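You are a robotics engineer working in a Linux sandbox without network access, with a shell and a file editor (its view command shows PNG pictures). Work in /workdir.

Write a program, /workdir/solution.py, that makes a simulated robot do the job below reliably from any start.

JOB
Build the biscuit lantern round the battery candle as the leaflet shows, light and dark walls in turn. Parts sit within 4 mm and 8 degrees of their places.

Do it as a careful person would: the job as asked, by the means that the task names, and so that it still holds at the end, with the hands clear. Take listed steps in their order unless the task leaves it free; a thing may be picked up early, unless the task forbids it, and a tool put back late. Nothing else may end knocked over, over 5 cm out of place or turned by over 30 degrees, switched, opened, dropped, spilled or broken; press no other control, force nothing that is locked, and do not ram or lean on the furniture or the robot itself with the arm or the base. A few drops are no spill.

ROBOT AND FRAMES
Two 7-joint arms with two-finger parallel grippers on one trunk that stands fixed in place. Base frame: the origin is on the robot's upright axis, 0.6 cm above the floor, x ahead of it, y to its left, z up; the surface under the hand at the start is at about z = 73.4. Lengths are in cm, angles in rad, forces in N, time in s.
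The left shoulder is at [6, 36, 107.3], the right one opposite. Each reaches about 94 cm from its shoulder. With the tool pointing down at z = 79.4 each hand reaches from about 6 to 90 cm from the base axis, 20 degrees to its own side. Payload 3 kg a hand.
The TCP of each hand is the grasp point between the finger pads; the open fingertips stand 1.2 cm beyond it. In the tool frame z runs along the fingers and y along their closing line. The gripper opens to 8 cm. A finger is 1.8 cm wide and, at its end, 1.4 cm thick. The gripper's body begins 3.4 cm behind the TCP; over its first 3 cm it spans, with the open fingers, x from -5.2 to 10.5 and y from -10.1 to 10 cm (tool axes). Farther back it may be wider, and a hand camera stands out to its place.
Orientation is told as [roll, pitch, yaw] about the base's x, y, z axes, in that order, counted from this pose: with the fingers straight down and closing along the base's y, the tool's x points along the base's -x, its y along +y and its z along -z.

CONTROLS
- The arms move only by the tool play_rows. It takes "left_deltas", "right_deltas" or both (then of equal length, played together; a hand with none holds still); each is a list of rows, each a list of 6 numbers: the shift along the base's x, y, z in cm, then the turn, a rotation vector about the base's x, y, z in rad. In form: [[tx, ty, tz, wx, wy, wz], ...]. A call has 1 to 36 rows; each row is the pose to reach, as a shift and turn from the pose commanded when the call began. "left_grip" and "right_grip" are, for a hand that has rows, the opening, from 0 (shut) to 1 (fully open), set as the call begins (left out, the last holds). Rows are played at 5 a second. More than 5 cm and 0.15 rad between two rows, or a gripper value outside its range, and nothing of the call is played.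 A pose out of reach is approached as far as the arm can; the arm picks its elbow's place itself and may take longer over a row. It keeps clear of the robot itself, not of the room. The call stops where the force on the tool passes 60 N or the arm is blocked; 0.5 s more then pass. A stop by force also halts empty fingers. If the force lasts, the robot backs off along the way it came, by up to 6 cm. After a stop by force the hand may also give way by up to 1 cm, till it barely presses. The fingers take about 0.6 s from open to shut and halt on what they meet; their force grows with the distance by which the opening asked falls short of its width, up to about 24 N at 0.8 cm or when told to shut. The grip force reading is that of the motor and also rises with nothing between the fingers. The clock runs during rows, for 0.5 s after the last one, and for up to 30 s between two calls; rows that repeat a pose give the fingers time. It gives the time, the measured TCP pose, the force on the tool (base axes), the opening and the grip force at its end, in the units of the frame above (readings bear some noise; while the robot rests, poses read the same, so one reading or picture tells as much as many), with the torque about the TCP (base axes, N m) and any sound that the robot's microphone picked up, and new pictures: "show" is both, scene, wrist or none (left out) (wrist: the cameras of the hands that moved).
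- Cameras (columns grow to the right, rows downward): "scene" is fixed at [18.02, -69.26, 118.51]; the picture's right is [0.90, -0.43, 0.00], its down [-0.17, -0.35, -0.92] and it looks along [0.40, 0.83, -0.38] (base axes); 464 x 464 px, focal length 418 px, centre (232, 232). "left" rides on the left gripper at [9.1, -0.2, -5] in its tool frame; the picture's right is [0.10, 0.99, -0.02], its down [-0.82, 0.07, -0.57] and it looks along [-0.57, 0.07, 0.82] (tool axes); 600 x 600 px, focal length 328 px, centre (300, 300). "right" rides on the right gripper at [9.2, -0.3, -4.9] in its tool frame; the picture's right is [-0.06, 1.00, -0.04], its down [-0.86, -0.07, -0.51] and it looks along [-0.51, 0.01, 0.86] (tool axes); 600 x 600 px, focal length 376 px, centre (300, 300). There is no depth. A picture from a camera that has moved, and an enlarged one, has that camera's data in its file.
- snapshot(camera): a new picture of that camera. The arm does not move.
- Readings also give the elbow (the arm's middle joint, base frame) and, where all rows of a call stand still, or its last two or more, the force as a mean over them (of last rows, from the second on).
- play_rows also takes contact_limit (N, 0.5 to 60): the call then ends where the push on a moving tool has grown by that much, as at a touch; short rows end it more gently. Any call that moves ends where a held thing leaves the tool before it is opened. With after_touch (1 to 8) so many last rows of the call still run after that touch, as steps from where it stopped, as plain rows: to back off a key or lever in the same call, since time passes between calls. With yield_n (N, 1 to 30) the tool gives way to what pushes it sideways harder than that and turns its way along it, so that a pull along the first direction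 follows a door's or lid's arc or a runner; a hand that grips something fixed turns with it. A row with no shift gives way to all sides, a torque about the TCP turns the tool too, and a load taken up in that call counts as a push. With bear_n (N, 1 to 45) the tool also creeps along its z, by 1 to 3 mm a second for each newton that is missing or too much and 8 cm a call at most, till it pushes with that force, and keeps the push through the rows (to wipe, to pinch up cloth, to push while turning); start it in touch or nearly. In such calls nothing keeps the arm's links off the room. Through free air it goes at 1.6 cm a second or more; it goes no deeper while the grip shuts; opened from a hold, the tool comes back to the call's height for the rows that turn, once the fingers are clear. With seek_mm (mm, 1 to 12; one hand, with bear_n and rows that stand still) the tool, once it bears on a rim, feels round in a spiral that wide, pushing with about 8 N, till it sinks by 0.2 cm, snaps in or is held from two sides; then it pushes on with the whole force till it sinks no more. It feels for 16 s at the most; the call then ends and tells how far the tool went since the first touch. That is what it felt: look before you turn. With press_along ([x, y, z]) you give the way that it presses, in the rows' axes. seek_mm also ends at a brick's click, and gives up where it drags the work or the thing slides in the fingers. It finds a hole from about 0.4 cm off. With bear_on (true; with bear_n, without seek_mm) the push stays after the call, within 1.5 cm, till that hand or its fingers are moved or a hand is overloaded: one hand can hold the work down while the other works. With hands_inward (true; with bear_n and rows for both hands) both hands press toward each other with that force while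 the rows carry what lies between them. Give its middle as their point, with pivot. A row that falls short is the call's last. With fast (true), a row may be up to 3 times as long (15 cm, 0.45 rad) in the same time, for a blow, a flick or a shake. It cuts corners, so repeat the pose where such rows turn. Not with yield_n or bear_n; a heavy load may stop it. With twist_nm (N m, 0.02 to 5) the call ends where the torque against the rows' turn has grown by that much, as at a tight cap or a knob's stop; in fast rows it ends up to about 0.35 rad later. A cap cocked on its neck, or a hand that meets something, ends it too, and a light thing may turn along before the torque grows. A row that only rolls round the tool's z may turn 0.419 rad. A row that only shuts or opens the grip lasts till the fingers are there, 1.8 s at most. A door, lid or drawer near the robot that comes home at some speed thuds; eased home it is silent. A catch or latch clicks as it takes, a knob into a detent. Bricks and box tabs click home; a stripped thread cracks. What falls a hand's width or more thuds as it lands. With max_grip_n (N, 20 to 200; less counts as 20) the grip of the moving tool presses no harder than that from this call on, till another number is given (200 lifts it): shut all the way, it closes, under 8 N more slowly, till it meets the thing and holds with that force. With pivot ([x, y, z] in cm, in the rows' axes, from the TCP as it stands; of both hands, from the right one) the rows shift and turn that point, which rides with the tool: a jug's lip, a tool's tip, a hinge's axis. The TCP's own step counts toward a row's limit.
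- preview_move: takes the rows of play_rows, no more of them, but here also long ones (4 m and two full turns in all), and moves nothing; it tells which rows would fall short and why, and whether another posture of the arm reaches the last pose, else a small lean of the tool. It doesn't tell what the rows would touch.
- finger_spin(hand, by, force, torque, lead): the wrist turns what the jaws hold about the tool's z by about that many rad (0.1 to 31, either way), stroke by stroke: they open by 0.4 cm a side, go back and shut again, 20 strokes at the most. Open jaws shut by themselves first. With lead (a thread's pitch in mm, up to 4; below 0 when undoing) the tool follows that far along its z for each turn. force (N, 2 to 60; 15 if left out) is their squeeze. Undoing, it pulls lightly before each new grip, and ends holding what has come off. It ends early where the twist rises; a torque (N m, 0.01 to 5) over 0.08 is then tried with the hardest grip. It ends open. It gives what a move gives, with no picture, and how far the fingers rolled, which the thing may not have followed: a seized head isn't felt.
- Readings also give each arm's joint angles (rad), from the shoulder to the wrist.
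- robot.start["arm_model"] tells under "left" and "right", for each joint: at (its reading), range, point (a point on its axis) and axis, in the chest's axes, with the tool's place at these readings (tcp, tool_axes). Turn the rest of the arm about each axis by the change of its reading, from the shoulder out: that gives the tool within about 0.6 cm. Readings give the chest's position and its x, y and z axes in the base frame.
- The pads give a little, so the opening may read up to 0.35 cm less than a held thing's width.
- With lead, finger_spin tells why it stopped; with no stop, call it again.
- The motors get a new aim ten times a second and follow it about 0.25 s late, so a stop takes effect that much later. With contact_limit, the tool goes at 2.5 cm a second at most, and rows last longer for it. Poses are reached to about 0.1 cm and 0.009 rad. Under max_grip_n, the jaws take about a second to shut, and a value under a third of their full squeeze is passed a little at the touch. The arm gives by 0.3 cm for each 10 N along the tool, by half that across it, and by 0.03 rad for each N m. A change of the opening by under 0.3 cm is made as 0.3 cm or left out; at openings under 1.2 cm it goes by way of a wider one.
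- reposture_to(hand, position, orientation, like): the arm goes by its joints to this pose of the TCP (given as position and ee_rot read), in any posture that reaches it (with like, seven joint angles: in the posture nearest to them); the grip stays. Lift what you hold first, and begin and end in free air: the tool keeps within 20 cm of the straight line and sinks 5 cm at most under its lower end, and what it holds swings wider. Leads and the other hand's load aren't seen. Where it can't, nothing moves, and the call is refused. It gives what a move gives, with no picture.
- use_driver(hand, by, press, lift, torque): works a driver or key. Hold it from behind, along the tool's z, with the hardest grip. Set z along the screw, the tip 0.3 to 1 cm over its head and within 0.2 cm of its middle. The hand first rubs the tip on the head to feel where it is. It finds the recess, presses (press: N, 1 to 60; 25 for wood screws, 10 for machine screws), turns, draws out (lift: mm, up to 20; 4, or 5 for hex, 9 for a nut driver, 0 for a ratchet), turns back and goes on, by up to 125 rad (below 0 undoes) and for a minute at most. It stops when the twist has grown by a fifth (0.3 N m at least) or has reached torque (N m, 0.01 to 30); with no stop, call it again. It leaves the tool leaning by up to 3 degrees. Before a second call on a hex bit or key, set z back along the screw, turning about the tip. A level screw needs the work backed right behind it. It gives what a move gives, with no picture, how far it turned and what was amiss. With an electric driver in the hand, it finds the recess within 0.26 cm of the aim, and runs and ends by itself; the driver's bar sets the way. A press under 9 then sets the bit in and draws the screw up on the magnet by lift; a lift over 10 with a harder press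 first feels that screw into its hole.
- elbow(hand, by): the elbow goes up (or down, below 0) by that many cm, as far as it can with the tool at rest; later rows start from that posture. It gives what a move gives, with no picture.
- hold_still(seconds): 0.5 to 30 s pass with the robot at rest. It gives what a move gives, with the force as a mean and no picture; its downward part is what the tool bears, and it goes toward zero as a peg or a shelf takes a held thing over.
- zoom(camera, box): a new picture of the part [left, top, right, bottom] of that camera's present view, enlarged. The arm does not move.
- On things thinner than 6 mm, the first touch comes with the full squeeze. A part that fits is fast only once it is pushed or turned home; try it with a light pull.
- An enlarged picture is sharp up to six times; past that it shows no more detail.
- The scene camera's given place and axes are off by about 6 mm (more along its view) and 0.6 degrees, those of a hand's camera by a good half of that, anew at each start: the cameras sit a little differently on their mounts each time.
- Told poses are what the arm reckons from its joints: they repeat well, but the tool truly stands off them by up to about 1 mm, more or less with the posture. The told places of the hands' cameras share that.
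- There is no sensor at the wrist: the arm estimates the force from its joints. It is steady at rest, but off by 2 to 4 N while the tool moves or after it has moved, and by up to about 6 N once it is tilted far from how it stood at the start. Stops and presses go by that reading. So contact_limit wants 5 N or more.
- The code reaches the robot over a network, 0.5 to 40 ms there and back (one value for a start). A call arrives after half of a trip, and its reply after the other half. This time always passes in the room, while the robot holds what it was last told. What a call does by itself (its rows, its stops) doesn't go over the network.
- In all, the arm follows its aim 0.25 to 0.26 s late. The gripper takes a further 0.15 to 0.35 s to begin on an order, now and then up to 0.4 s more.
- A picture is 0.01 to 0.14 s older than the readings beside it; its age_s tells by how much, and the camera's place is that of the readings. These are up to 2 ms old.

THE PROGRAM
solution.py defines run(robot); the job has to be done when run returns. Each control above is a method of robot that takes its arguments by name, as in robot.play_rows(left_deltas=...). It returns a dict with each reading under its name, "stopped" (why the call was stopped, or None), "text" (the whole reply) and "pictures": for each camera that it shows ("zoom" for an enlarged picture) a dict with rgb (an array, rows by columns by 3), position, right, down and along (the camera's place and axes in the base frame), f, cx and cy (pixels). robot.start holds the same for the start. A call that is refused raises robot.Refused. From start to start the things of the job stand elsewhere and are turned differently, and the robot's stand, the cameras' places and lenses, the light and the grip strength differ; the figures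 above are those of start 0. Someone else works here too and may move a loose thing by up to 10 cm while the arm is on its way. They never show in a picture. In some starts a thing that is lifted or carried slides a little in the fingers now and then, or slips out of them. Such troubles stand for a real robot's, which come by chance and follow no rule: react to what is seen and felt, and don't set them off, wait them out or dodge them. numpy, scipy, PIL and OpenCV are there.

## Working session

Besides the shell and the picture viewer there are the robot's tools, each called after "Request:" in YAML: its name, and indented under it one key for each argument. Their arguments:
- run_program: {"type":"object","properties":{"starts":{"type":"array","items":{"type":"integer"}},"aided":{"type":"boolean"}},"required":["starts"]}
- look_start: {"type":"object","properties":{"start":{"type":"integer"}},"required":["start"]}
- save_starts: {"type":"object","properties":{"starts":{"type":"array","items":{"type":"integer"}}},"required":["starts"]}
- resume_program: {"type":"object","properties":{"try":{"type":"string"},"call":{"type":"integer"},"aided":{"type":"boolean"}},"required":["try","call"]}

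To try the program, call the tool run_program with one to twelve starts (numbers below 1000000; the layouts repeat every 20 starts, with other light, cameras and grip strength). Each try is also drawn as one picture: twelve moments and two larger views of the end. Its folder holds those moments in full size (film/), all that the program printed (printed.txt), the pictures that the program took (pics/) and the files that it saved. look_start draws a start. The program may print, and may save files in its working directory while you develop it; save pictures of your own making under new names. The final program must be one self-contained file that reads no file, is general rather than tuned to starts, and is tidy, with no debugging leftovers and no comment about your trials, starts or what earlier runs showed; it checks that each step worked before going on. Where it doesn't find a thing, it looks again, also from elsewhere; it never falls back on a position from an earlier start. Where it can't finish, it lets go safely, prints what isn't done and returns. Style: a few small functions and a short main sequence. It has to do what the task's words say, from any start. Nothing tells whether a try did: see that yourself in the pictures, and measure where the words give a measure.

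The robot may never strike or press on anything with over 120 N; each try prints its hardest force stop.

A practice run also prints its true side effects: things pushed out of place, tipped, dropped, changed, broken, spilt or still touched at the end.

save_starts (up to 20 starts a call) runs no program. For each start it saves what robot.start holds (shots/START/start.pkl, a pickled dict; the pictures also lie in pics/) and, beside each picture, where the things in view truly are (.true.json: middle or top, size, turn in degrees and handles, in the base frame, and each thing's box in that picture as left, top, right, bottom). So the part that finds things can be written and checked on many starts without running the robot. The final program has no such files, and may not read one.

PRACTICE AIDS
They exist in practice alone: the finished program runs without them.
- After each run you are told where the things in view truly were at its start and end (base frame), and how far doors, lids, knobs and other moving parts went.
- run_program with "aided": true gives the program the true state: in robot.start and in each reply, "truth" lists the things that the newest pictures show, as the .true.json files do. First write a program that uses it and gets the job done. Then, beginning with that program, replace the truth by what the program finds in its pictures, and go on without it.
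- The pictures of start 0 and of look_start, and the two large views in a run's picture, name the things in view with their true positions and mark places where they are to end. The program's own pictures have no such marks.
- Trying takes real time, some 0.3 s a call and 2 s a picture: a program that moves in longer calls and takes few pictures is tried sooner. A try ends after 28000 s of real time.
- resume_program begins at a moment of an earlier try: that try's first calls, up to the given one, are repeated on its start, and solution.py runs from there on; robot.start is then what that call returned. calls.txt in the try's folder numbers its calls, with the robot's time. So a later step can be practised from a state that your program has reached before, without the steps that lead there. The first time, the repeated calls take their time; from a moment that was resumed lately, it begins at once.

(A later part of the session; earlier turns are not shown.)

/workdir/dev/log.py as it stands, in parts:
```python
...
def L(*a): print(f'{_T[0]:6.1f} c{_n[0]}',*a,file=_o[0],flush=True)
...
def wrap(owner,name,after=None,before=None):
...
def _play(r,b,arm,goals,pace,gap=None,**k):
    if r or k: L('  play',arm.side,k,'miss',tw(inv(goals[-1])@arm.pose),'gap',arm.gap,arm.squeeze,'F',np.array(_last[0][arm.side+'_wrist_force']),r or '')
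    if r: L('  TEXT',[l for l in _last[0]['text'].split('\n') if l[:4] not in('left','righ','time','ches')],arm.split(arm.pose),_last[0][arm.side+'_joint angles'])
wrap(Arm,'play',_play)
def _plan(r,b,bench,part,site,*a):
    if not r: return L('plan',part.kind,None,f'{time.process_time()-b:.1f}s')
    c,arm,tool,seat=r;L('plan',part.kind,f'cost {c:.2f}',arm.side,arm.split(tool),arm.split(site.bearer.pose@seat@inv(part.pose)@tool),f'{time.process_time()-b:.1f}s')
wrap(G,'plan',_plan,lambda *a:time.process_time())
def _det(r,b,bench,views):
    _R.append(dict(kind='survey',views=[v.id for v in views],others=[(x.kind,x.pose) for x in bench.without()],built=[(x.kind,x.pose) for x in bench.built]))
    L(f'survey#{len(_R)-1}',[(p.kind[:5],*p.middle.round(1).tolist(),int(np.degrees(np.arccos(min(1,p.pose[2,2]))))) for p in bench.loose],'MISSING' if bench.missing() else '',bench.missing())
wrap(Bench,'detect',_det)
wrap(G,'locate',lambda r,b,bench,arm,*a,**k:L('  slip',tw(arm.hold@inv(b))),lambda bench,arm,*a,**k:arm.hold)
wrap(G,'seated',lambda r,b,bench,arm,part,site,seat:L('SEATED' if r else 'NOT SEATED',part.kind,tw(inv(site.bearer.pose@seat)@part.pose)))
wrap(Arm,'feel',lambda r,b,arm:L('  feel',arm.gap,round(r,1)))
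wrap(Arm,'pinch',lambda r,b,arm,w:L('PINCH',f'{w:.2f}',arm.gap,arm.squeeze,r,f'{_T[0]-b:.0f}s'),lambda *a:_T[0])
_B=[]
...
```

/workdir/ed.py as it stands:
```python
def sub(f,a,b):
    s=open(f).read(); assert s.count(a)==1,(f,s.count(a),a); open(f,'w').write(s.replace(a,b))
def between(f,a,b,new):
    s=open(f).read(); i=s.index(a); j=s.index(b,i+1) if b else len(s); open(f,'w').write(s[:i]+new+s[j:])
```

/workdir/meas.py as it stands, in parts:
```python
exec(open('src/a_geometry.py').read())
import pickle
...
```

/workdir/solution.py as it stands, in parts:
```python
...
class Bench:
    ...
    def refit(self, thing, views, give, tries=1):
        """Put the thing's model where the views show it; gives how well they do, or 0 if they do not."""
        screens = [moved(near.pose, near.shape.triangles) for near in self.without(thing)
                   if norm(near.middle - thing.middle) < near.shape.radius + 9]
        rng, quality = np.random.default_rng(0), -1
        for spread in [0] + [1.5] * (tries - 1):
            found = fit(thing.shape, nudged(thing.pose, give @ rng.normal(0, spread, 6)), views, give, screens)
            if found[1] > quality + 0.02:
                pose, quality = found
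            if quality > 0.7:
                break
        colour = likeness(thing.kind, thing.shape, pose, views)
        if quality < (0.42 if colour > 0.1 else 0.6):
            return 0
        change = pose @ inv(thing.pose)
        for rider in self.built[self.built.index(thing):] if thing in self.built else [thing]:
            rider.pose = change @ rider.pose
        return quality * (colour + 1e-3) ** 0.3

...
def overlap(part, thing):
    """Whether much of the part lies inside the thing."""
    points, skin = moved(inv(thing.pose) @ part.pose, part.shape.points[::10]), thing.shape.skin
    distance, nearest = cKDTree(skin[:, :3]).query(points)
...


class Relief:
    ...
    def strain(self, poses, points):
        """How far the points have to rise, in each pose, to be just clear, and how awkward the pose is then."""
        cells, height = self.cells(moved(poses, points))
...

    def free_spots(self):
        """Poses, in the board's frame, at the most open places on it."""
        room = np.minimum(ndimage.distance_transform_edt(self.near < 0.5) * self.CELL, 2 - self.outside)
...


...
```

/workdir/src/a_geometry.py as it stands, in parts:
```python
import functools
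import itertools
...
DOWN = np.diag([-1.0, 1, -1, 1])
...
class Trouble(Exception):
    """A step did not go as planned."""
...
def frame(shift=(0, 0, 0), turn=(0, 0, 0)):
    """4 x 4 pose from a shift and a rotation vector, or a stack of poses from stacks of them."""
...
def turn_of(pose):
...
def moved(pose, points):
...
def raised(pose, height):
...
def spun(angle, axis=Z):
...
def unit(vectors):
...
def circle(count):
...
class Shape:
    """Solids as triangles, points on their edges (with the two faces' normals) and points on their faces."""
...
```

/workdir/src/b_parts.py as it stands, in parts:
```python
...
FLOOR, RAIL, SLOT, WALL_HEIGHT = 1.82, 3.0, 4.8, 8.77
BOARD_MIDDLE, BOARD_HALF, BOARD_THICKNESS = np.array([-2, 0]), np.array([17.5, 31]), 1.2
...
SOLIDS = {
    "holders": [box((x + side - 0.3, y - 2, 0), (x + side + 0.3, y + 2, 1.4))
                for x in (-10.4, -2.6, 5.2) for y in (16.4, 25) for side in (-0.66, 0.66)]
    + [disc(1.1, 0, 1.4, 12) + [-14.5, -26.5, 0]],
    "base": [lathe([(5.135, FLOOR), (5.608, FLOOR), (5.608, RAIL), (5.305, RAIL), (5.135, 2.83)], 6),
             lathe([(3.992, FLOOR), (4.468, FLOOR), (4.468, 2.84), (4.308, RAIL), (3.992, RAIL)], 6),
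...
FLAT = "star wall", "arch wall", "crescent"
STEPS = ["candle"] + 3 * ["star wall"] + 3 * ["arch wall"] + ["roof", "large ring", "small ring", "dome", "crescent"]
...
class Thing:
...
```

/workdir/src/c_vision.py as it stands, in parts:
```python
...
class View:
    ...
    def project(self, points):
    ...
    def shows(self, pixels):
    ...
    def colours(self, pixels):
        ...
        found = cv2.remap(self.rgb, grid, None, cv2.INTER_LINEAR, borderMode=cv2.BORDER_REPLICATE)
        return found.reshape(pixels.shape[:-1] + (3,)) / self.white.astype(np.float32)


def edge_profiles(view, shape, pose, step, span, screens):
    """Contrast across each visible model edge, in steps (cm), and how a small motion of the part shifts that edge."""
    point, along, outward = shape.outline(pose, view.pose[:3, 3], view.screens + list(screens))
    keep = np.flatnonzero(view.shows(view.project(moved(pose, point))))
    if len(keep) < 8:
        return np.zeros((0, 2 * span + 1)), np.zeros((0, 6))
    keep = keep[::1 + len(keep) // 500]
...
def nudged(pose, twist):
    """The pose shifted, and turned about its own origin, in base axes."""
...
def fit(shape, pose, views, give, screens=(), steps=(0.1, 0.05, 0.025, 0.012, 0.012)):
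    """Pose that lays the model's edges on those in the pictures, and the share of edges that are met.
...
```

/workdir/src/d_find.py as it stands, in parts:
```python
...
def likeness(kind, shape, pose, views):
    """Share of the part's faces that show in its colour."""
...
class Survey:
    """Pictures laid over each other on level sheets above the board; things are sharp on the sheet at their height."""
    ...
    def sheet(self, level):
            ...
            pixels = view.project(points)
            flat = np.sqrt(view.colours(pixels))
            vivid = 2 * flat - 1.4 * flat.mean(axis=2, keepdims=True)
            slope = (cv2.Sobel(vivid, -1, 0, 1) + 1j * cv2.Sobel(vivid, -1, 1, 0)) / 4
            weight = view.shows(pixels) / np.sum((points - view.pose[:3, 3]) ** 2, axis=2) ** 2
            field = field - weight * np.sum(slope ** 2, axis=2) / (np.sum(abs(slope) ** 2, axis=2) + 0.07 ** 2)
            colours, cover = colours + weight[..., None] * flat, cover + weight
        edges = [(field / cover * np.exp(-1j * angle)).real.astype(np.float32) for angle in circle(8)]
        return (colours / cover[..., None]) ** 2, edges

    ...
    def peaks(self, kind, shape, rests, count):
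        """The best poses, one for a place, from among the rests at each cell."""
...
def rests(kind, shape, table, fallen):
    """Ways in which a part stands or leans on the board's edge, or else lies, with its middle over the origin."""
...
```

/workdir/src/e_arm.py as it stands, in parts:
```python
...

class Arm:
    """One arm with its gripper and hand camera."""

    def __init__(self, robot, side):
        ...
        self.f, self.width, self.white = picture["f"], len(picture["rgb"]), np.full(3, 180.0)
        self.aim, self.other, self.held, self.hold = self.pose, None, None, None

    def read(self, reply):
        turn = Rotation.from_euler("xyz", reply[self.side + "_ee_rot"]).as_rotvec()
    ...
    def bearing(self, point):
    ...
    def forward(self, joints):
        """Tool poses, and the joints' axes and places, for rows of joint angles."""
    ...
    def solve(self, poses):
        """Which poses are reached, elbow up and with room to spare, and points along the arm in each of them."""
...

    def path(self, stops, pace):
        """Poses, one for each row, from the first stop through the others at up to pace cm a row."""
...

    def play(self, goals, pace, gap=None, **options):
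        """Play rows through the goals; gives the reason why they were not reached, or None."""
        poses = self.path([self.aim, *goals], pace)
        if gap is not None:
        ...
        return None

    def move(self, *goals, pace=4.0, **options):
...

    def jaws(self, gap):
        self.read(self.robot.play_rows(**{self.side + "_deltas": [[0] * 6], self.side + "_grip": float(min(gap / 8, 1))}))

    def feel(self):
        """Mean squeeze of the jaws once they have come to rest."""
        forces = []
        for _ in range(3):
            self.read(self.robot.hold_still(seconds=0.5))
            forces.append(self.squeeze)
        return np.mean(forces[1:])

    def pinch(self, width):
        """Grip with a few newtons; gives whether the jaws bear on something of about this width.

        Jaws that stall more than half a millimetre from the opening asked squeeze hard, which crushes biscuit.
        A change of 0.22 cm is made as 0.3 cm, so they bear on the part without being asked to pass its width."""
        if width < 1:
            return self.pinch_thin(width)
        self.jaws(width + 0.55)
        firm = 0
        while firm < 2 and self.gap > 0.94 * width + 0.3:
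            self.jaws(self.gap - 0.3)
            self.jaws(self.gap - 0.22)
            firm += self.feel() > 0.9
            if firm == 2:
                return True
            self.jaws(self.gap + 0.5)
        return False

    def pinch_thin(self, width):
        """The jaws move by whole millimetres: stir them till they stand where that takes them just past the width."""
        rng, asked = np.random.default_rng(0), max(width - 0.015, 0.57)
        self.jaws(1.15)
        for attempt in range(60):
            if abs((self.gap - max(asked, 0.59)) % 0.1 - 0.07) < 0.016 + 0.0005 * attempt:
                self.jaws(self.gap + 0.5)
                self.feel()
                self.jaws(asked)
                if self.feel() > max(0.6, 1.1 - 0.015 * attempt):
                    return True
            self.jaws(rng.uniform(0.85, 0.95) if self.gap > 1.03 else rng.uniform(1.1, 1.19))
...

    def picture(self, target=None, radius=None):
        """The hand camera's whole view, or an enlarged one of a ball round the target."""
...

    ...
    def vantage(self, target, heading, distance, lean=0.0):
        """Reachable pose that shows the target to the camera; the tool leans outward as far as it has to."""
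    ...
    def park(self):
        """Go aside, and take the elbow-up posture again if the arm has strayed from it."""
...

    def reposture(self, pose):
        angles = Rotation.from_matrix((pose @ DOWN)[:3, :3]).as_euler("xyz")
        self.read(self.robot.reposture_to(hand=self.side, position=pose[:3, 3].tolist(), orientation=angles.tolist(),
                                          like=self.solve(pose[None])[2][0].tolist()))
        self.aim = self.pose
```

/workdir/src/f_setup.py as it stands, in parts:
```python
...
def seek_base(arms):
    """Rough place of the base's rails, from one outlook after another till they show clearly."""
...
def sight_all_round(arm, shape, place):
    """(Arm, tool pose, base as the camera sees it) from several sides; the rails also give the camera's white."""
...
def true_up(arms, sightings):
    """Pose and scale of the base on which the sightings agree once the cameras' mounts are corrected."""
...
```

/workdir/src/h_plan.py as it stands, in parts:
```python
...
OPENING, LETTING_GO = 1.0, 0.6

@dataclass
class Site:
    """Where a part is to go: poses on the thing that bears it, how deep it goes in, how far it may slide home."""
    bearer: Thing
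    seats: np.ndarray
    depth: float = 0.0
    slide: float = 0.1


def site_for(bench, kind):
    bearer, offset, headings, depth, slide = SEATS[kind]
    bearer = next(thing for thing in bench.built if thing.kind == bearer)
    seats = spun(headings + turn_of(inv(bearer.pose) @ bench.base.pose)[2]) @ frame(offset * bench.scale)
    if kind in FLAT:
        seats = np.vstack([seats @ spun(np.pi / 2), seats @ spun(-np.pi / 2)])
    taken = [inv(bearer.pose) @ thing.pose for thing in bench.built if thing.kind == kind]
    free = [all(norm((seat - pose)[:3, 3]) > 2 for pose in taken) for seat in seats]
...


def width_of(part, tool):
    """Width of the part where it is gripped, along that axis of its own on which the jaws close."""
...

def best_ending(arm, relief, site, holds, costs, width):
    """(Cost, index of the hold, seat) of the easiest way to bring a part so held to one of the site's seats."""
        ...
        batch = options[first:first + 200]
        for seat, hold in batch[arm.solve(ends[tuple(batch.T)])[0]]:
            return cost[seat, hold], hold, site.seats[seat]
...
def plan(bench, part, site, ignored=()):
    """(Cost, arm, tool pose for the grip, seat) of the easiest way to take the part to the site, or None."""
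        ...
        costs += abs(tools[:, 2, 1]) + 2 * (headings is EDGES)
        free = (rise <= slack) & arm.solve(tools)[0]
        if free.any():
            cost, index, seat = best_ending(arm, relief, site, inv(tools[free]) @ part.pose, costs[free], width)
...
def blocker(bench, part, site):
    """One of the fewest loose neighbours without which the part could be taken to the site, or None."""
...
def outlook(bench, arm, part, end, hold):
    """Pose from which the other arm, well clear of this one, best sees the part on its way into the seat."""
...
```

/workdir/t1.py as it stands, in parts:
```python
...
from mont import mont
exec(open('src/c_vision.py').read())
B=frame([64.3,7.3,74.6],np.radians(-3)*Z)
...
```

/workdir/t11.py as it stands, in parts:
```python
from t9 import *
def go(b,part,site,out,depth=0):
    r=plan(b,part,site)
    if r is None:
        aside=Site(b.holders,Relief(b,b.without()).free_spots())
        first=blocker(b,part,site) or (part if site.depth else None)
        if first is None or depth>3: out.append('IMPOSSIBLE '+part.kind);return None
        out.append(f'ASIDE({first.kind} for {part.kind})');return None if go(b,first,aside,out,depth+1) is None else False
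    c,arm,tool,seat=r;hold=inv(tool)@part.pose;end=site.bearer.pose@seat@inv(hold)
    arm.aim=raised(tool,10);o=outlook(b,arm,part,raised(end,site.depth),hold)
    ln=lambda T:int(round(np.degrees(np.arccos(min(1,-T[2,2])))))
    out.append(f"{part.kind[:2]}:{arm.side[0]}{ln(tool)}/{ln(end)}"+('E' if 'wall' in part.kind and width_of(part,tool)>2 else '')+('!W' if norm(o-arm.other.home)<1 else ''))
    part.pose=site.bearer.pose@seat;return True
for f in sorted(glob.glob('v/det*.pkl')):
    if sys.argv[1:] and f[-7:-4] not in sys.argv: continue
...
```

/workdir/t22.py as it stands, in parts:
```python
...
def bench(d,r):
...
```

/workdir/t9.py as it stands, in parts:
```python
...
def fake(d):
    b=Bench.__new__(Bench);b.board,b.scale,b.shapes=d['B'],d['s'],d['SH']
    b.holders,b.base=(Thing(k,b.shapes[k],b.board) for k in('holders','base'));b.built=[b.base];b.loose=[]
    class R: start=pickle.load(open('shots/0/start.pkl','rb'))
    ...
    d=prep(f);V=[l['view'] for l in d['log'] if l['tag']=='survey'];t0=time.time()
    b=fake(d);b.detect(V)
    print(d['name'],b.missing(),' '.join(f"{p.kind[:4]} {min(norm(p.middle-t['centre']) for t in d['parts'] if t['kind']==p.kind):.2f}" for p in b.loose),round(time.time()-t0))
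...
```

View /workdir/v/a.jpg

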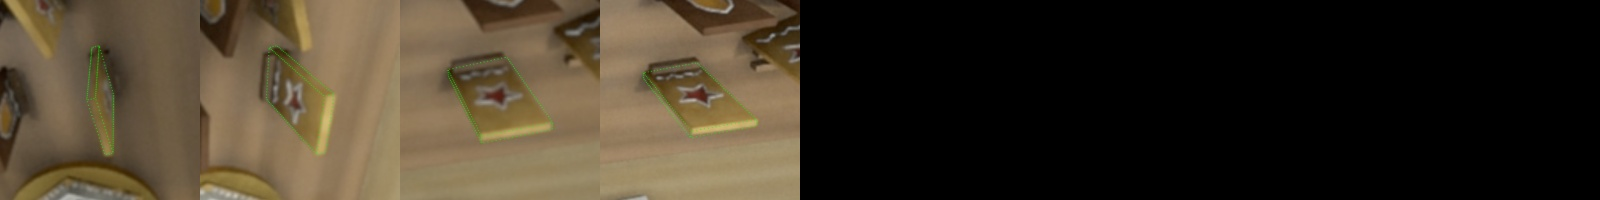

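```bash
cd /workdir && cp -r src src_016 && python3 - <<'E'
from ed import *
# ---- vision helpers
f='src/c_vision.py'
sub(f,'''        return found.reshape(pixels.shape[:-1] + (3,)) / self.white.astype(np.float32)
''','''        return found.reshape(pixels.shape[:-1] + (3,)) / self.white.astype(np.float32)

    def edge_field(self, pixels, faint):
        """Strength (0 to 1) and doubled direction of the edges on this grid of pixels, as complex numbers."""
        flat = np.sqrt(self.colours(pixels))
        vivid = 2 * flat - 1.4 * flat.mean(axis=2, keepdims=True)
        slope = (cv2.Sobel(vivid, -1, 0, 1) + 1j * cv2.Sobel(vivid, -1, 1, 0)) / 4
        return -np.sum(slope ** 2, axis=2) / (np.sum(abs(slope) ** 2, axis=2) + faint ** 2)
''')
open(f,'a').write('''

def upside_down(wall, scale, views):
    """Whether the line of white icing that marks a wall's foot shows at the top of its model."""
    band = np.mgrid[-1.8:1.8:37j, 0.3:1, 1.2:2:9j].reshape(3, -1).T
    band, white = band[abs(band[:, 0]) > 0.9], np.zeros(2)
    for view in views:
        sight = unit(moved(inv(wall.pose), [view.pose[:3, 3]])[0])
        foot = band * [1, np.sign(sight[1]), 1]
        ends = np.array([foot, WALL_HEIGHT * Z + foot * [1, 1, -1]]) * scale
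        blue = view.colours(view.project(moved(wall.pose, ends)))[..., 2]
        white += sight[1] ** 2 * np.ptp(np.percentile(blue, [30, 90], axis=1), axis=0)
    return white[1] > 1.3 * white[0]
''')
f='src/d_find.py'
between(f,"            flat = np.sqrt(view","        edges = [(field",'''            weight = view.shows(pixels) / np.sum((points - view.pose[:3, 3]) ** 2, axis=2) ** 2
            field = field + weight * view.edge_field(pixels, 0.07)
            colours, cover = colours + weight[..., None] * np.sqrt(view.colours(pixels)), cover + weight
''')
open(f,'a').write('''

def level_outlines(views, middle):
    """Points, round the middle, on the outlines of whatever stands there: bent edges on which the views agree."""
    grid, found = np.mgrid[-14:14:0.2, -14:14:0.2, 0:1].T[0] + middle, []
    for height in np.arange(0.4, 11, 0.4):
        field = np.mean([view.edge_field(view.project(grid + height * Z), 0.03) for view in views], axis=0)
        lines, count = ndimage.label(abs(field) > 0.6, np.ones((3, 3)))
        length, *way = (ndimage.sum_labels(a, lines, range(count + 1)) for a in (abs(field), field.real, field.imag))
        found.append(grid[(lines > 0) & ((length - np.hypot(*way))[lines] > 8)] + height * Z)
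    return np.vstack(found)
''')
# ---- arm
f='src/e_arm.py'
sub(f,'''    def path(self''','''    def forearm(self, joints):
        """Points on the underside of the forearm and wrist, for rows of joint angles."""
        _, axes, points = self.forward(joints)
        sides = np.stack([unit(points[3] - points[5]), axes[5]], axis=1)
        return points[5][:, None] + np.mgrid[-2:24:2.5, -12:13:3].reshape(2, -1).T @ sides - 6 * Z

    def path(self''')
sub(f,'''    def play(self, goals, pace, gap=None, **options):
        """Play rows through the goals; gives the reason why they were not reached, or None."""
        poses''','''    def play(self, goals, pace, **options):
        """Go through the goals; gives the reason why they were not reached, or None."""
        for _ in range(4):
            reason = self.play_once(goals, pace, **options)
            if not (reason and "left the tool" in reason and (not self.held or self.feel() > TOUCH)):
                break
        return reason

    def play_once(self, goals, pace, gap=None, **options):
        poses''')
sub(f,"\n\nclass Arm:","TOUCH = 0.3\n\n\nclass Arm:")
between(f,"    def jaws(self","    def picture",'''    def jaws(self, gap):
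        rows = {self.side + "_deltas": [[0] * 6], self.side + "_grip": float(min(gap / 8, 1))}
        self.read(self.robot.play_rows(**rows))

    def feel(self):
        """Mean squeeze of the jaws once they have come to rest."""
        forces = []
        for _ in range(4):
            self.read(self.robot.hold_still(seconds=0.5))
            forces.append(self.squeeze)
        return np.mean(forces[1:])

    def pinch(self, width, once):
        """Grip with a few newtons; gives whether the jaws bear on something of about this width.

        Jaws that stall more than half a millimetre from the opening asked squeeze hard, which crushes biscuit.
        A change of 0.22 cm is made as 0.3 cm, so they bear on the part without being asked to pass its width.
        With once, the first hold is kept, since the part would topple if it were let go."""
        if width < 1:
            return self.pinch_thin(width, once)
        self.jaws(width + (0.46 if once else 0.55))
        firm = int(once)
        for _ in range(8):
            self.jaws(self.gap - 0.3)
            self.jaws(self.gap - 0.22)
            firm += self.feel() > (0.6 if once else 0.9)
            if firm == 2 or self.gap < 0.94 * width - 0.2:
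                break
            self.jaws(self.gap + 0.5)
        return firm == 2

    def poise(self, width):
        """The jaws move by whole millimetres: stir them till they stand where that takes them just past a thin part."""
        for stir in range(60):
            if abs((self.gap - max(width - 0.015, 0.59)) % 0.1 - 0.066) > 0.013 + 0.0003 * stir:
                self.jaws(self.rng.uniform(0.85, 0.95) if self.gap > 1.03 else self.rng.uniform(1.1, 1.19))
            elif self.gap < 1.3:
                self.jaws(1.6)
            else:
                return

    def pinch_thin(self, width, once):
        for enough in [TOUCH] * 2 if once else [1.0, 0.8, 0.6, 0.5, 0.4]:
            self.poise(width)
            self.feel()
            self.jaws(max(width - 0.015, 0.57))
            if self.feel() > enough:
                return True
            self.jaws(1.15)
            self.jaws(0.95)
        return False

''')
sub(f,"self.pose, None, None, None\n","self.pose, None, None, None\n        self.rng = np.random.default_rng(0)\n")
between(f,"    def reposture(self",None,'''    def reposture(self, pose):
        angles = Rotation.from_matrix((pose @ DOWN)[:3, :3]).as_euler("xyz")
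        with contextlib.suppress(self.robot.Refused):
            self.read(self.robot.reposture_to(hand=self.side, position=pose[:3, 3].tolist(),
                                              orientation=angles.tolist(), like=self.solve(pose[None])[2][0].tolist()))
            self.aim = self.pose
''')
sub('src/a_geometry.py',"import functools","import contextlib\nimport functools")
E
cat > src/g_bench.py <<'E'


# ---------------------------------------------------------------- what stands where

STILL, SLIDING = np.diag([0.1, 0.1, 0.04, 0.01, 0.01, 0.03]), np.diag([0.2, 0.2, 0.02, 0.001, 0.001, 0.03])
LEANING = np.diag([0.25, 0.25, 0.15, 0.1, 0.1, 0.08])


class Bench:
    """The two arms, the board, the parts that lie loose or are built in, and what was seen beside the board."""

    def __init__(self, arms):
        place, shape = seek_base(arms), Shape(*SOLIDS["base"])
        sightings = [seen for arm in arms[::-1] for seen in sight_all_round(arm, shape, place)]
        self.board, self.scale = true_up(arms, sightings)
        self.shapes = {kind: Shape(*[solid * self.scale for solid in solids]) for kind, solids in SOLIDS.items()}
        self.holders, self.base = self.thing("holders", self.board), self.thing("base", self.board)
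        self.arms, self.built, self.loose = arms, [self.base], []
        self.surveys, self.clutter, self.failed_grips = 0, np.zeros((0, 3)), []

    def thing(self, kind, pose):
        return Thing(kind, self.shapes[kind], pose)

    def without(self, *things):
        return [thing for thing in [self.holders] + self.built + self.loose if thing not in things]

    def missing(self):
        return list((Counter(STEPS) - Counter(thing.kind for thing in self.without())).elements())

    def wants(self, part):
        """Whether such a part is still missing and its place is not that of a known thing."""
        return part.kind in self.missing() and not any(overlap(part, thing) for thing in self.without())

    def beyond(self, places):
        """How far places, in the board's frame, lie beyond its front or rear edge, and beyond its sides."""
        return abs(places[..., :2] - BOARD_MIDDLE * self.scale) - BOARD_HALF * self.scale

    def refit(self, thing, views, give, tries=1, least=0.42):
        """Put the thing's model where the views show it; gives how well they do, or 0 if they do not."""
        screens = [moved(near.pose, near.shape.triangles) for near in self.without(thing)
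                   if norm(near.middle - thing.middle) < near.shape.radius + 14]
        rng, quality = np.random.default_rng(0), -1
        for spread in [0] + [1.5] * (tries - 1):
            found = fit(thing.shape, nudged(thing.pose, give @ rng.normal(0, spread, 6)), views, give, screens)
            if found[1] > quality + 0.02:
                pose, quality = found
            if quality > 0.7:
                break
        colour = likeness(thing.kind, thing.shape, pose, views)
        if quality < (least if colour > 0.1 else 0.6):
            return 0
        change = pose @ inv(thing.pose)
        for rider in self.built[self.built.index(thing):] if thing in self.built else [thing]:
            rider.pose = change @ rider.pose
        return quality * (colour + 1e-3) ** 0.3

    def detect(self, views, guesses):
        """Add the missing parts that the views show clearly to the loose ones; gives those that are in doubt."""
        sheets, known, tried = Survey(views, self.board), list(self.loose), []
        fresh = [(0.3, part) for part in guesses]
        for fallen in False, True:
            for kind, count in Counter(self.missing()).items():
                poses = rests(kind, self.shapes[kind], -BOARD_THICKNESS * self.scale, fallen)
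                fresh += [(score, self.thing(kind, pose))
                          for score, pose in sheets.peaks(kind, self.shapes[kind], poses, 3 + 3 * count)]
            while fresh:
                score, part = fresh.pop()
                near = sorted(views, key=lambda view: (not view.shows(view.project(part.middle)),
                                                       norm(view.pose[:3, 3] - part.middle)))
                standing = part.pose[2, 2] > 0.999 and part.shape.radius > 3.2
                tried.append((self.refit(part, near[:4], 1.5 * SLIDING if standing else LEANING), score, part))
            self.loose = list(known)
            for merit, _, part in sorted(tried, key=lambda entry: -entry[0]):
                if merit > (0.4 if part.pose[2, 2] > 0.85 else 0.55) and self.wants(part):
                    self.loose.append(part)
        return [part for *_, part in sorted(tried, key=lambda entry: -entry[0] - entry[1])]


def overlap(part, thing):
    """Whether much of the part lies inside the thing."""
    points, skin = moved(inv(thing.pose) @ part.pose, part.shape.points[::10]), thing.shape.skin
    distance, nearest = cKDTree(skin[:, :3]).query(points)
    outward = np.sum((points - skin[nearest, :3]) * skin[nearest, 3:6], axis=1)
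    return np.mean((distance < 1) & (outward < 0.3 * distance - 0.15)) > 0.08 or np.mean(distance < 0.25) > 0.6


class Relief:
    """Height of the bench at each place: near to what it is, padded, and wide of all that may stand off the board."""
    CELL, HALF = 0.2, 300

    def __init__(self, bench, things):
        self.board = bench.board
        self.places = (np.indices((2 * self.HALF,) * 2).transpose(1, 2, 0) - self.HALF) * self.CELL
        beyond = bench.beyond(self.places)
        self.outside = beyond.max(axis=2)
        ground = np.where(self.outside < 0.2, 0, -BOARD_THICKNESS * bench.scale)
        tops = np.full(ground.shape, -9.0)
        np.maximum.at(tops, *self.cells(bench.clutter - 0.4 * Z))
        tops = ndimage.maximum_filter(tops, 5)
        for thing in things:
            np.maximum.at(tops, *self.cells(moved(thing.pose, thing.shape.points)))
        behind = np.interp(beyond[..., 0] * (self.places[..., 0] > 0), [1, 6, 8], [-1.4, 6, 27])
        beside = np.where(beyond[..., 1] > 2.5, 8.5, -9)
        self.near = np.maximum(ground + 0.1, ndimage.maximum_filter(tops, 3) + 0.2)
        self.padded = np.maximum(ground, ndimage.maximum_filter(tops, 11) + 0.6)
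        self.wide = np.max([self.padded, behind, beside], axis=0)

    def cells(self, points):
        x, y, z = np.moveaxis(moved(inv(self.board), points), -1, 0)
        return tuple(np.clip(a / self.CELL + self.HALF + 0.5, 0, 2 * self.HALF - 1).astype(int) for a in (x, y)), z

    def rise(self, points):
        """How far the points have to rise to be well clear of everything."""
        cells, height = self.cells(points)
        return (self.wide[cells] - height).max(axis=-1)

    def strain(self, poses, points):
        """How far the points have to rise, in each pose, to be just clear, and how awkward the pose is then."""
        cells, height = self.cells(moved(poses, points))
        rise = (self.near[cells] - height).max(axis=1, initial=0)
        crowding = sum(np.sqrt(np.clip(level[cells] - height - rise[:, None], 0, 1).mean(axis=1))
                       for level in (self.padded, self.wide))
        return rise, 0.5 * rise + 2 * crowding + 1.2 * np.arccos(np.clip(-poses[:, 2, 2], -1, 1))

    def reached(self, arm, poses):
        """Which poses the arm reaches with its forearm clear."""
        reached, _, joints = arm.solve(poses)
        cells, height = self.cells(arm.forearm(joints))
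        return reached & (height > self.padded[cells]).all(axis=1)

    def free_spots(self):
        """Poses, in the board's frame, at the most open places on it."""
        room = np.minimum(ndimage.distance_transform_edt(self.near < 0.5) * self.CELL, 2 - self.outside)
        order = np.argsort(-(room * (room == ndimage.maximum_filter(room, 25))).ravel())[:3]
        return frame(np.c_[self.places.reshape(-1, 2)[order], np.zeros(3)])
E
grep -h "fit#" runs/016*/log.txt | grep -v FAIL | sed 's/.*fit#[0-9]* //; s/ \[.*//' | awk '{q=substr($(NF-2),2); if (q<0.62) print}' | sort | uniq -c | sort -k2 | head -60
```

```text
(no output)
```

```bash
cd /workdir && python3 - <<'E'
from ed import *
f='src/g_bench.py'
sub(f,'''    return np.mean((distance < 1) & (outward < 0.3 * distance - 0.15)) > 0.08 or np.mean(distance < 0.25) > 0.6
''','''    inside = (distance < 1) & (outward < 0.3 * distance - 0.15)
    centred = norm(part.middle - thing.middle) < 0.5 and thing.kind != "roof"
    return centred or np.mean(inside) > 0.08 or np.mean(distance < 0.25) > 0.55
''')
f='src/h_plan.py'
between(f,"@dataclass","def site_for",'''@dataclass
class Site:
    """Where a part is to go: poses on the thing that bears it, how deep it goes in, how far it may slide home."""
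    bearer: Thing
    seats: np.ndarray
    depth: float = 0.0
    slide: float = 0.1

    def holds(self, part):
        """Whether the part sits in one of the seats."""
        middle = frame(part.shape.middle)
        misses = inv(self.bearer.pose @ self.seats @ middle) @ part.pose @ middle
        return np.any((norm(misses[:, :3, 3], axis=1) < 0.35) & (abs(turn_of(misses)) < [0.1, 0.1, 0.132]).all(axis=1))


''')
sub(f,'''def width_of(''','''def rest_sites(bench, part):
    """Open places on the board for setting the part down, best first: upright, or lying with its foot outward."""
    spots, sites = Relief(bench, bench.without(*[arm.held for arm in bench.arms])).free_spots(), []
    upright, lying = spun(circle(12)), spun([0, 0.5, -0.5]) @ spun(-np.pi / 2, Y) @ spun(circle(2) + np.pi / 2)[:, None]
    for ways in [lying, upright] if part.kind == "crescent" else [upright, lying][:1 + (part.kind in FLAT)]:
        ways = ways.reshape(-1, 4, 4) @ frame(-part.shape.middle)
        seats = spots[:, None] @ raised(ways, -moved(ways, part.shape.corners)[..., 2].min(axis=1))
        stands = part.kind in FLAT and ways[0, 2, 2] > 0.5
        sites.append(Site(bench.holders, seats.reshape(-1, 4, 4), slide=0.1 if stands else 0.6))
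    return sites


def width_of(''')
sub(f,"batch[arm.solve(ends[tuple(batch.T)])[0]]","batch[relief.reached(arm, ends[tuple(batch.T)])]")
sub(f,'''        free = (rise <= slack) & arm.solve(tools)[0]
''','''        for failed in bench.failed_grips:
            costs += 3 * (norm((tools - failed)[:, :3, 3], axis=1) < 2) * (abs(tools[:, :3, 1] @ failed[:3, 1]) > 0.9)
        free = (rise <= slack) & relief.reached(arm, tools)
''')
E
cat > src/i_job.py <<'E'


# ---------------------------------------------------------------- looking

def travel(bench, arm, goal, gap=None):
    """Take the hand, and what it holds, over everything on the bench to above the goal."""
    points = arm.points(max(arm.gap, gap or 0))
    if arm.held:
        points = np.vstack([points, moved(arm.hold, arm.held.shape.points[::3])])
    way = arm.path([arm.aim, arm.aim, goal], 1.5)
    swept = np.concatenate([moved(way, points), arm.forearm(arm.solve(way)[2])], axis=1)
    height = np.max(way[:, 2, 3] + Relief(bench, bench.without(arm.held)).rise(swept)) + 1.5
    start, end = (raised(pose, max(0, height - pose[2, 3])) for pose in (arm.aim, goal))
    arm.move(start, start, start, end, end, pace=3, gap=gap)


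def look_round(bench, target, headings, distance, radius=None):
    """Views of the target from these sides, taken by the nearer arm."""
    arm = min(bench.arms, key=lambda arm: norm(arm.shoulder - target))
    arm.other.park()
    if abs(arm.joints[2]) > 0.7:
        arm.park()
    views = []
    for heading in headings:
        travel(bench, arm, arm.vantage(target, arm.bearing(target) + arm.sign * heading, distance), gap=8)
        views.append(arm.picture(target, radius) if radius else arm.picture())
    return views


def survey(bench, guesses=()):
    """Find the loose parts: look over the whole board, each time from other places, then closely at doubtful ones."""
    views, turn, outward = [], 0.45 * np.sin(2.0 * bench.surveys), 4 * (bench.surveys % 3)
    bench.surveys += 1
    for arm in sorted(bench.arms, key=lambda arm: -norm(arm.aim - arm.home)):
        arm.other.park()
        for x, y, heading in (-4, 3, 0), (-10, 22, 0), (-12, 20, -1.57), (8, 18, -1.57):
            target = moved(bench.board, [[x, (y + outward) * arm.sign, 0]])[0]
            arm.play([arm.vantage(target, (heading + turn) * arm.sign, 37)] * 2, pace=4)
            views.append(arm.picture())
    if len(bench.built) == 1 and not bench.refit(bench.base, views[::4], SLIDING):
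        base = bench.base
        base.pose = Survey(views, bench.board).peaks("base", base.shape, rests("base", base.shape, 0, False), 1)[0][1]
        bench.refit(base, views[::4], 2 * SLIDING, tries=4)
    guesses, bench.loose = bench.loose + list(guesses), []
    doubts, seen = bench.detect(views, guesses), []
    for part in doubts:
        if len(seen) < 5 and bench.wants(part) and all(norm(part.middle - place) > 2.5 for place in seen):
            seen.append(part.middle)
            bench.detect(look_round(bench, part.middle, (1.2, 0, -1.5), 30, part.shape.radius + 4), [part])


def inspect(bench, part):
    """Fit the part's model to views from close by; near a side of the board, also see what stands beside it."""
    place = moved(inv(bench.board), [part.middle])[0]
    if place[2] < 3.6 and bench.beyond(place)[1] > -7:
        ground = part.middle - place[2] * Z
        points = level_outlines(look_round(bench, ground, (1.5, 0, -1.5, -3), 36), ground)
        keep = bench.beyond(moved(inv(bench.board), points))[:, 1] > 1.2
        for thing in bench.loose:
            keep &= cKDTree(moved(thing.pose, thing.shape.points) / [1, 1, 2]).query(points / [1, 1, 2])[0] > 1
        bench.clutter = points[keep]
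    views = look_round(bench, part.middle, (-1.5, 0), 26, part.shape.radius + 2)
    if not bench.refit(part, views, LEANING, tries=6, least=0.5):
        raise Trouble(f"the {part.kind} is not where it was seen")
    if "wall" in part.kind and part.pose[2, 2] < 0.99 and upside_down(part, bench.scale, views):
        part.pose = part.pose @ frame(2 * part.shape.middle, np.pi * Y)
    return views


# ---------------------------------------------------------------- handling

def pick(bench, arm, part, tool, views):
    """Check from just above that the part is still there, take it and lift it."""
    hold, width = inv(tool) @ part.pose, width_of(part, tool)
    above = moved(part.pose, part.shape.corners)[:, 2].max() + 2.5 - tool[2, 3]
    if width < 1:
        arm.poise(width)
    bench.failed_grips.append(tool)
    arm.move(raised(tool, above), raised(tool, above), pace=0.45, contact_limit=9)
    view = arm.picture()
    if not bench.refit(part, [view], STILL) or not bench.refit(part, views + [view], STILL):
        raise Trouble(f"the {part.kind} has moved")
    tool = frame((part.pose @ inv(hold) - tool)[:3, 3] * [1, 1, 0]) @ tool
    arm.move(tool, tool, pace=0.35, contact_limit=9)
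    if not arm.pinch(width, once=part.pose[2, 2] > 0.9 and (part.kind == "crescent" or part.kind in FLAT and width > 1)):
        arm.jaws(width + OPENING)
        raise Trouble(f"the grip on the {part.kind} failed")
    bench.failed_grips.pop()
    arm.held, arm.hold = part, inv(arm.pose) @ part.pose
    arm.move(raised(tool, 2.5), pace=0.6)


def locate(bench, arm, site):
    """See with both cameras how the part lies in the fingers and where its bearer stands."""
    part = arm.held
    mouth = site.bearer.pose[:3, 3] if site.depth else part.middle
    views = [arm.picture(), arm.other.picture((part.middle + mouth) / 2, norm(part.middle - mouth) / 2 + 7)]
    if site.depth and not bench.refit(site.bearer, views, SLIDING if site.bearer is bench.base else STILL, 4, 0.33):
        raise Trouble(f"the {site.bearer.kind} is not where it was seen")
    axes, lever = arm.pose[:3, :3], part.pose[:3, 3] - arm.pose[:3, 3]
    give = np.block([[axes, np.cross(axes.T, lever).T], [0 * axes, axes]]) * [0.25, 0.06, 0.3, 0.015, 0.06, 0.015]
    if not any(bench.refit(part, views, give * wider, 12, least) for wider, least in ((1, 0.58), (2.5, 0.42))):
        raise Trouble(f"the {part.kind} does not show in the fingers")
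    arm.hold = inv(arm.pose) @ part.pose


def place(bench, arm, site, seat):
    """Line the held part up over the seat, lower it, and let go once the cameras show that it has gone in."""
    def tool(height):
        return raised(site.bearer.pose @ seat @ inv(arm.hold), height)

    part = arm.held
    travel(bench, arm, tool(site.depth + 1))
    locate(bench, arm, site)
    for _ in range(4):
        arm.move(tool((arm.pose - tool(0))[2, 3]), tool(site.depth + 0.8), tool(site.depth + 0.8), pace=1)
        locate(bench, arm, site)
        short = Relief(bench, bench.without(part)).strain(tool(0)[None], arm.points(arm.gap + LETTING_GO))[0][0]
        arm.move(tool(site.depth + 0.35), pace=0.3)
        arm.play([tool(short - 0.05)] * 2, pace=0.2, contact_limit=8)
        locate(bench, arm, site)
        if (arm.pose - tool(short))[2, 3] < 0.25:
            return let_go(arm)
        arm.move(raised(arm.aim, (tool(site.depth + 0.8) - arm.aim)[2, 3]), pace=0.5)
    raise Trouble(f"the {part.kind} does not go into its seat")


def let_go(arm):
    part, arm.held = arm.held, None
    arm.jaws(width_of(part, arm.pose) + LETTING_GO)
    above = moved(part.pose, part.shape.corners)[:, 2].max() + 2.5 - arm.aim[2, 3]
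    arm.move(arm.aim, raised(arm.aim, above), raised(arm.aim, above), pace=0.6)


def seated(bench, arm, part, site, seat):
    """Whether the cameras show the part, let go, in its seat."""
    views = [arm.picture(), arm.other.picture(part.middle, 9)]
    if site.depth:
        bench.refit(site.bearer, views, SLIDING if site.bearer is bench.base else STILL)
    part.pose = site.bearer.pose @ seat
    return bench.refit(part, views, 1.5 * STILL, tries=4) and site.holds(part)


def carry(bench, part, site, route, views):
    """Take the part to the site with one arm while the other one watches."""
    _, arm, tool, seat = route
    arm.other.park()
    travel(bench, arm, tool, gap=width_of(part, tool) + OPENING)
    hold = inv(tool) @ part.pose
    arm.other.play([outlook(bench, arm, part, raised(site.bearer.pose @ seat @ inv(hold), site.depth), hold)], 4, gap=8)
    pick(bench, arm, part, tool, views)
    place(bench, arm, site, seat)
    if not seated(bench, arm, part, site, seat):
        raise Trouble(f"the {part.kind} does not sit right")
    travel(bench, arm, arm.aim)


def advance(bench, part, site=None, depth=0):
    """Bring the part to the site, or else it or a neighbour that is in the way aside; gives whether it is there."""
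    views = inspect(bench, part)
    if site and site.holds(part):
        return True
    for goal in [site] * bool(site) + rest_sites(bench, part):
        route = plan(bench, part, goal)
        if route:
            carry(bench, part, goal, route, views)
            return goal is site
        neighbour = depth < 2 and blocker(bench, part, goal)
        if neighbour:
            return advance(bench, neighbour, depth=depth + 1)
    raise Trouble(f"the {part.kind} cannot be gripped where it is")


def stand_back(bench):
    """Set down what a hand still holds and lift both hands clear."""
    for arm in bench.arms:
        if arm.held and arm.feel() < TOUCH:
            arm.held = None
        arm.play([raised(arm.aim, 2)] * 2, pace=0.6)
        for site in rest_sites(bench, arm.held) if arm.held else []:
            site.slide = 2.0
            seat = best_ending(arm, Relief(bench, bench.without(arm.held)), site, arm.hold[None], 0, arm.gap)[2]
            if seat is not None:
                goal = bench.board @ seat @ inv(arm.hold)
                arm.other.park()
                travel(bench, arm, goal)
                arm.play([goal], pace=0.3, contact_limit=8)
                let_go(arm)
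                break
        travel(bench, arm, arm.aim)


def add(bench, kind):
    """Build one part of this kind in, looking afresh and trying again after any trouble."""
    trouble = None
    for _ in range(12):
        try:
            site = site_for(bench, kind)
            if trouble:
                stand_back(bench)
                survey(bench, [bench.thing(kind, site.bearer.pose @ seat) for seat in site.seats[:STEPS.count(kind)]])
            trouble = None
            parts = [part for part in bench.loose if part.kind == kind]
            if not parts:
                raise Trouble(f"no {kind} was found")
            part = min(parts, key=lambda part: -99 if site.holds(part) else (plan(bench, part, site) or [99])[0])
            if advance(bench, part, site):
                bench.loose.remove(part)
                return bench.built.append(part)
        except Trouble as error:
            trouble = error
            print(f"Trouble: {error}")
    raise trouble or Trouble(f"no room could be made for the {kind}")


def run(robot):
    left, right = arms = [Arm(robot, "left"), Arm(robot, "right")]
    left.other, right.other = right, left
    steps, bench = list(STEPS), None
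    try:
        bench = Bench(arms)
        while bench.missing() and bench.surveys < 3:
            survey(bench)
        while steps:
            add(bench, steps[0])
            steps.pop(0)
        print("The lantern is built.")
    except (Trouble, robot.Refused) as error:
        print(f"Not done: {', '.join(steps)} ({error})")
        with contextlib.suppress(Trouble):
            if bench:
                stand_back(bench)
    for arm in arms:
        arm.park()
E
python3 - <<'E'
import os;os.chdir('/workdir')
from ed import *
f='dev/log.py'
sub(f,"wrap(Arm,'play',_play)","wrap(Arm,'play_once',_play)")
sub(f,"if l[:4] not in('left','righ','time','ches')","if l[:5] not in('left_','time_','chest') and l[:6]!='right_'")
between(f,"def _det(","wrap(G,'locate'",'''def _det(r,b,bench,views,guesses):
    _R.append(dict(kind='survey',views=[v.id for v in views],others=[(x.kind,x.pose) for x in bench.without()],built=[(x.kind,x.pose) for x in bench.built],known=b[0],guesses=b[1]))
    L(f'survey#{len(_R)-1}',[(p.kind[:5],*p.middle.round(1).tolist(),int(np.degrees(np.arccos(min(1,p.pose[2,2]))))) for p in bench.loose[len(b[0]):]]+[(len(views),)],'MISSING' if bench.missing() else '',bench.missing())
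wrap(Bench,'detect',_det,lambda b,v,g:([(x.kind,x.pose) for x in b.loose],[(x.kind,x.pose) for x in g]))
wrap(G,'level_outlines',lambda r,b,views,m:(_R.append(dict(kind='scan',views=[v.id for v in views],target=m,points=r.astype(np.float32))),L(f'scan#{len(_R)-1}',len(r))))
wrap(G,'upside_down',lambda r,b,*a:L('UPSIDE_DOWN',r))
''')
sub(f,"lambda r,b,arm,w:L('PINCH',f'{w:.2f}',arm.gap,arm.squeeze,r,f'{_T[0]-b:.0f}s'),lambda *a:","lambda r,b,arm,w,once:L('PINCH',f'{w:.2f}',arm.gap,arm.squeeze,r,f'{_T[0]-b:.0f}s'),lambda *a,**k:")
sub('t9.py',"b.loose=[]","b.loose=[];b.clutter=np.zeros((0,3));b.failed_grips=[]")
sub('t9.py',"b.detect(V)","b.detect(V,[])")
between('t11.py',"def go(","    c,arm,tool",'''def go(b,part,site,out,depth=0):
    for goal in [site]*bool(site)+rest_sites(b,part):
        r=plan(b,part,goal)
        if r: break
        n=depth<2 and blocker(b,part,goal)
        if n: out.append(f'BLOCK({n.kind})');return go(b,n,None,out,depth+1)
    else: out.append('IMPOSSIBLE '+part.kind);return None
    if goal is not site: out.append('ASIDE')
    done=goal is site;site=goal
''')
sub('t11.py',"@seat;return True","@seat;return done")
sub('t11.py',"for f in sorted(glob.glob('v/det*.pkl')):","for f in sorted(glob.glob('v/det*.pkl')) if __name__=='__main__' else []:")
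E
ls v/det*; (OMP_NUM_THREADS=1 python3 t11.py 100 101 102 103 104 105 106 107 108 109 > v/o1.txt 2>&1 & OMP_NUM_THREADS=1 python3 t11.py 110 111 112 113 114 115 116 117 118 119 > v/o2.txt 2>&1; wait); cat v/o1.txt v/o2.txt
```

```text
v/det100.pkl
v/det101.pkl
v/det103.pkl
v/det104.pkl
v/det105.pkl
v/det106.pkl
v/det107.pkl
v/det108.pkl
v/det109.pkl
v/det110.pkl
v/det111.pkl
v/det113.pkl
v/det114.pkl
v/det115.pkl
v/det116.pkl
v/det117.pkl
v/det118.pkl
100 ca:r1/0 st:l0/0 st:l0/0 st:l0/0 ar:l0/0 ar:l0/0 ar:l0/0 ro:r0/0 la:l1/0 sm:r24/0 do:l8/10 cr:r0/0 5
101 ca:l0/0 st:l0/0 st:l0/0 st:l0/0E ar:l0/0 ar:l0/0 ar:l0/0 ro:r20/20 la:l1/0 sm:l1/0 do:l1/0 cr:l0/0 6
103 ca:l9/10 st:l0/0 st:l0/0 st:l0/0 ar:l0/0 ar:l0/0 ar:l0/0 ro:r0/0 la:l2/0 sm:l0/0 do:l2/0 cr:r0/0 4
104 BLOCK(arch wall) ASIDE ar:l0/0 ca:l20/20 st:l0/0 st:l0/0 st:l0/0 ar:l0/0 ar:r0/0 ar:l0/0 ro:r0/0 la:r1/0 sm:r1/0 do:l0/0 cr:r1/0 5
105 ca:r9/20 st:l0/0 st:l0/0 st:l0/0 ar:l0/0 ar:l0/0 ar:l0/0 ro:r0/0 la:r13/10 sm:r1/0 do:l1/0 cr:r0/0 4
106 ca:r21/20 st:l0/0 st:l0/0 st:l0/0 ar:l0/0 ar:l0/0 ar:l0/0 ro:r0/0 la:r8/10 sm:r19/10 do:r2/0 cr:r0/0 3
107 ca:r1/0 st:l0/0 st:l0/0 st:l0/0 ar:l0/0 ar:l0/0 ar:l0/0 ro:r0/0 la:l0/20 sm:l0/0 do:l2/0 cr:r0/0 5
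108 ca:l10/10 st:l0/0 st:l0/0 st:l0/0 ar:l0/0 ar:l0/0 ar:l0/0 ro:l10/10 la:l1/0 sm:l0/0 do:l0/0 cr:l0/0 3
109 ca:l1/0 st:l0/0 st:l0/0 st:l0/0 ar:l0/0 ar:l0/0 ar:l0/0 ro:r0/0 la:l1/0 sm:r0/0 cr:r0/0 4
110 ca:l20/20 st:l0/0 st:l0/0 st:l0/0 ar:l0/0 ar:l0/0 ar:l10/10 ro:r0/0 la:r2/0 sm:r0/0 do:r23/10 cr:r0/0 3
111 ca:r1/0 st:l0/0 st:l0/0 st:l0/0 ar:l0/0 ar:l0/0 ar:l0/0 ro:r0/0 la:r6/10 sm:l1/0 do:l2/0 cr:r0/0 4
113 ca:l1/0 st:l0/0 st:l0/0 st:l0/0 ar:l0/0 ar:l0/0 ar:l0/0 ro:r0/0 la:r0/0 sm:r21/10 do:r7/28 cr:r0/0 4
114 ca:l9/10 st:l0/0 st:l0/0 st:l10/10 ar:l0/0 ar:l0/0 ar:l0/0 ro:r10/10 la:l1/0 sm:l1/0 do:l3/0 cr:l0/0 4
115 BLOCK(arch wall) ASIDE ar:r0/0!W ca:l19/20 st:l0/0 st:l0/0 st:l0/0 ar:l0/0 ar:l0/0 ar:r0/0 ro:r0/0 la:l0/0 sm:r1/0 do:r8/20 cr:r0/0 5
116 ca:l1/0 st:l0/0 st:l0/0 st:l0/0 ar:l0/0 ar:l0/0 ar:l0/0 ro:r10/10 la:l1/0 sm:l1/0 do:r4/28 cr:l0/0 5
117 ca:r2/0 st:l20/20E st:r0/0 st:l10/10 ar:l0/0 ar:l10/10 ASIDE ar:l0/0 ar:r10/10 ro:r0/0 IMPOSSIBLE large ring sm:r1/0 do:l10/10 cr:r0/0 4
118 ca:r21/10 st:l0/0 st:l0/0 st:l0/0 ar:l0/0 ar:l0/0 ar:l0/0 ro:r0/0 la:r1/0 sm:r17/10 do:r0/0 cr:r0/0 4
```

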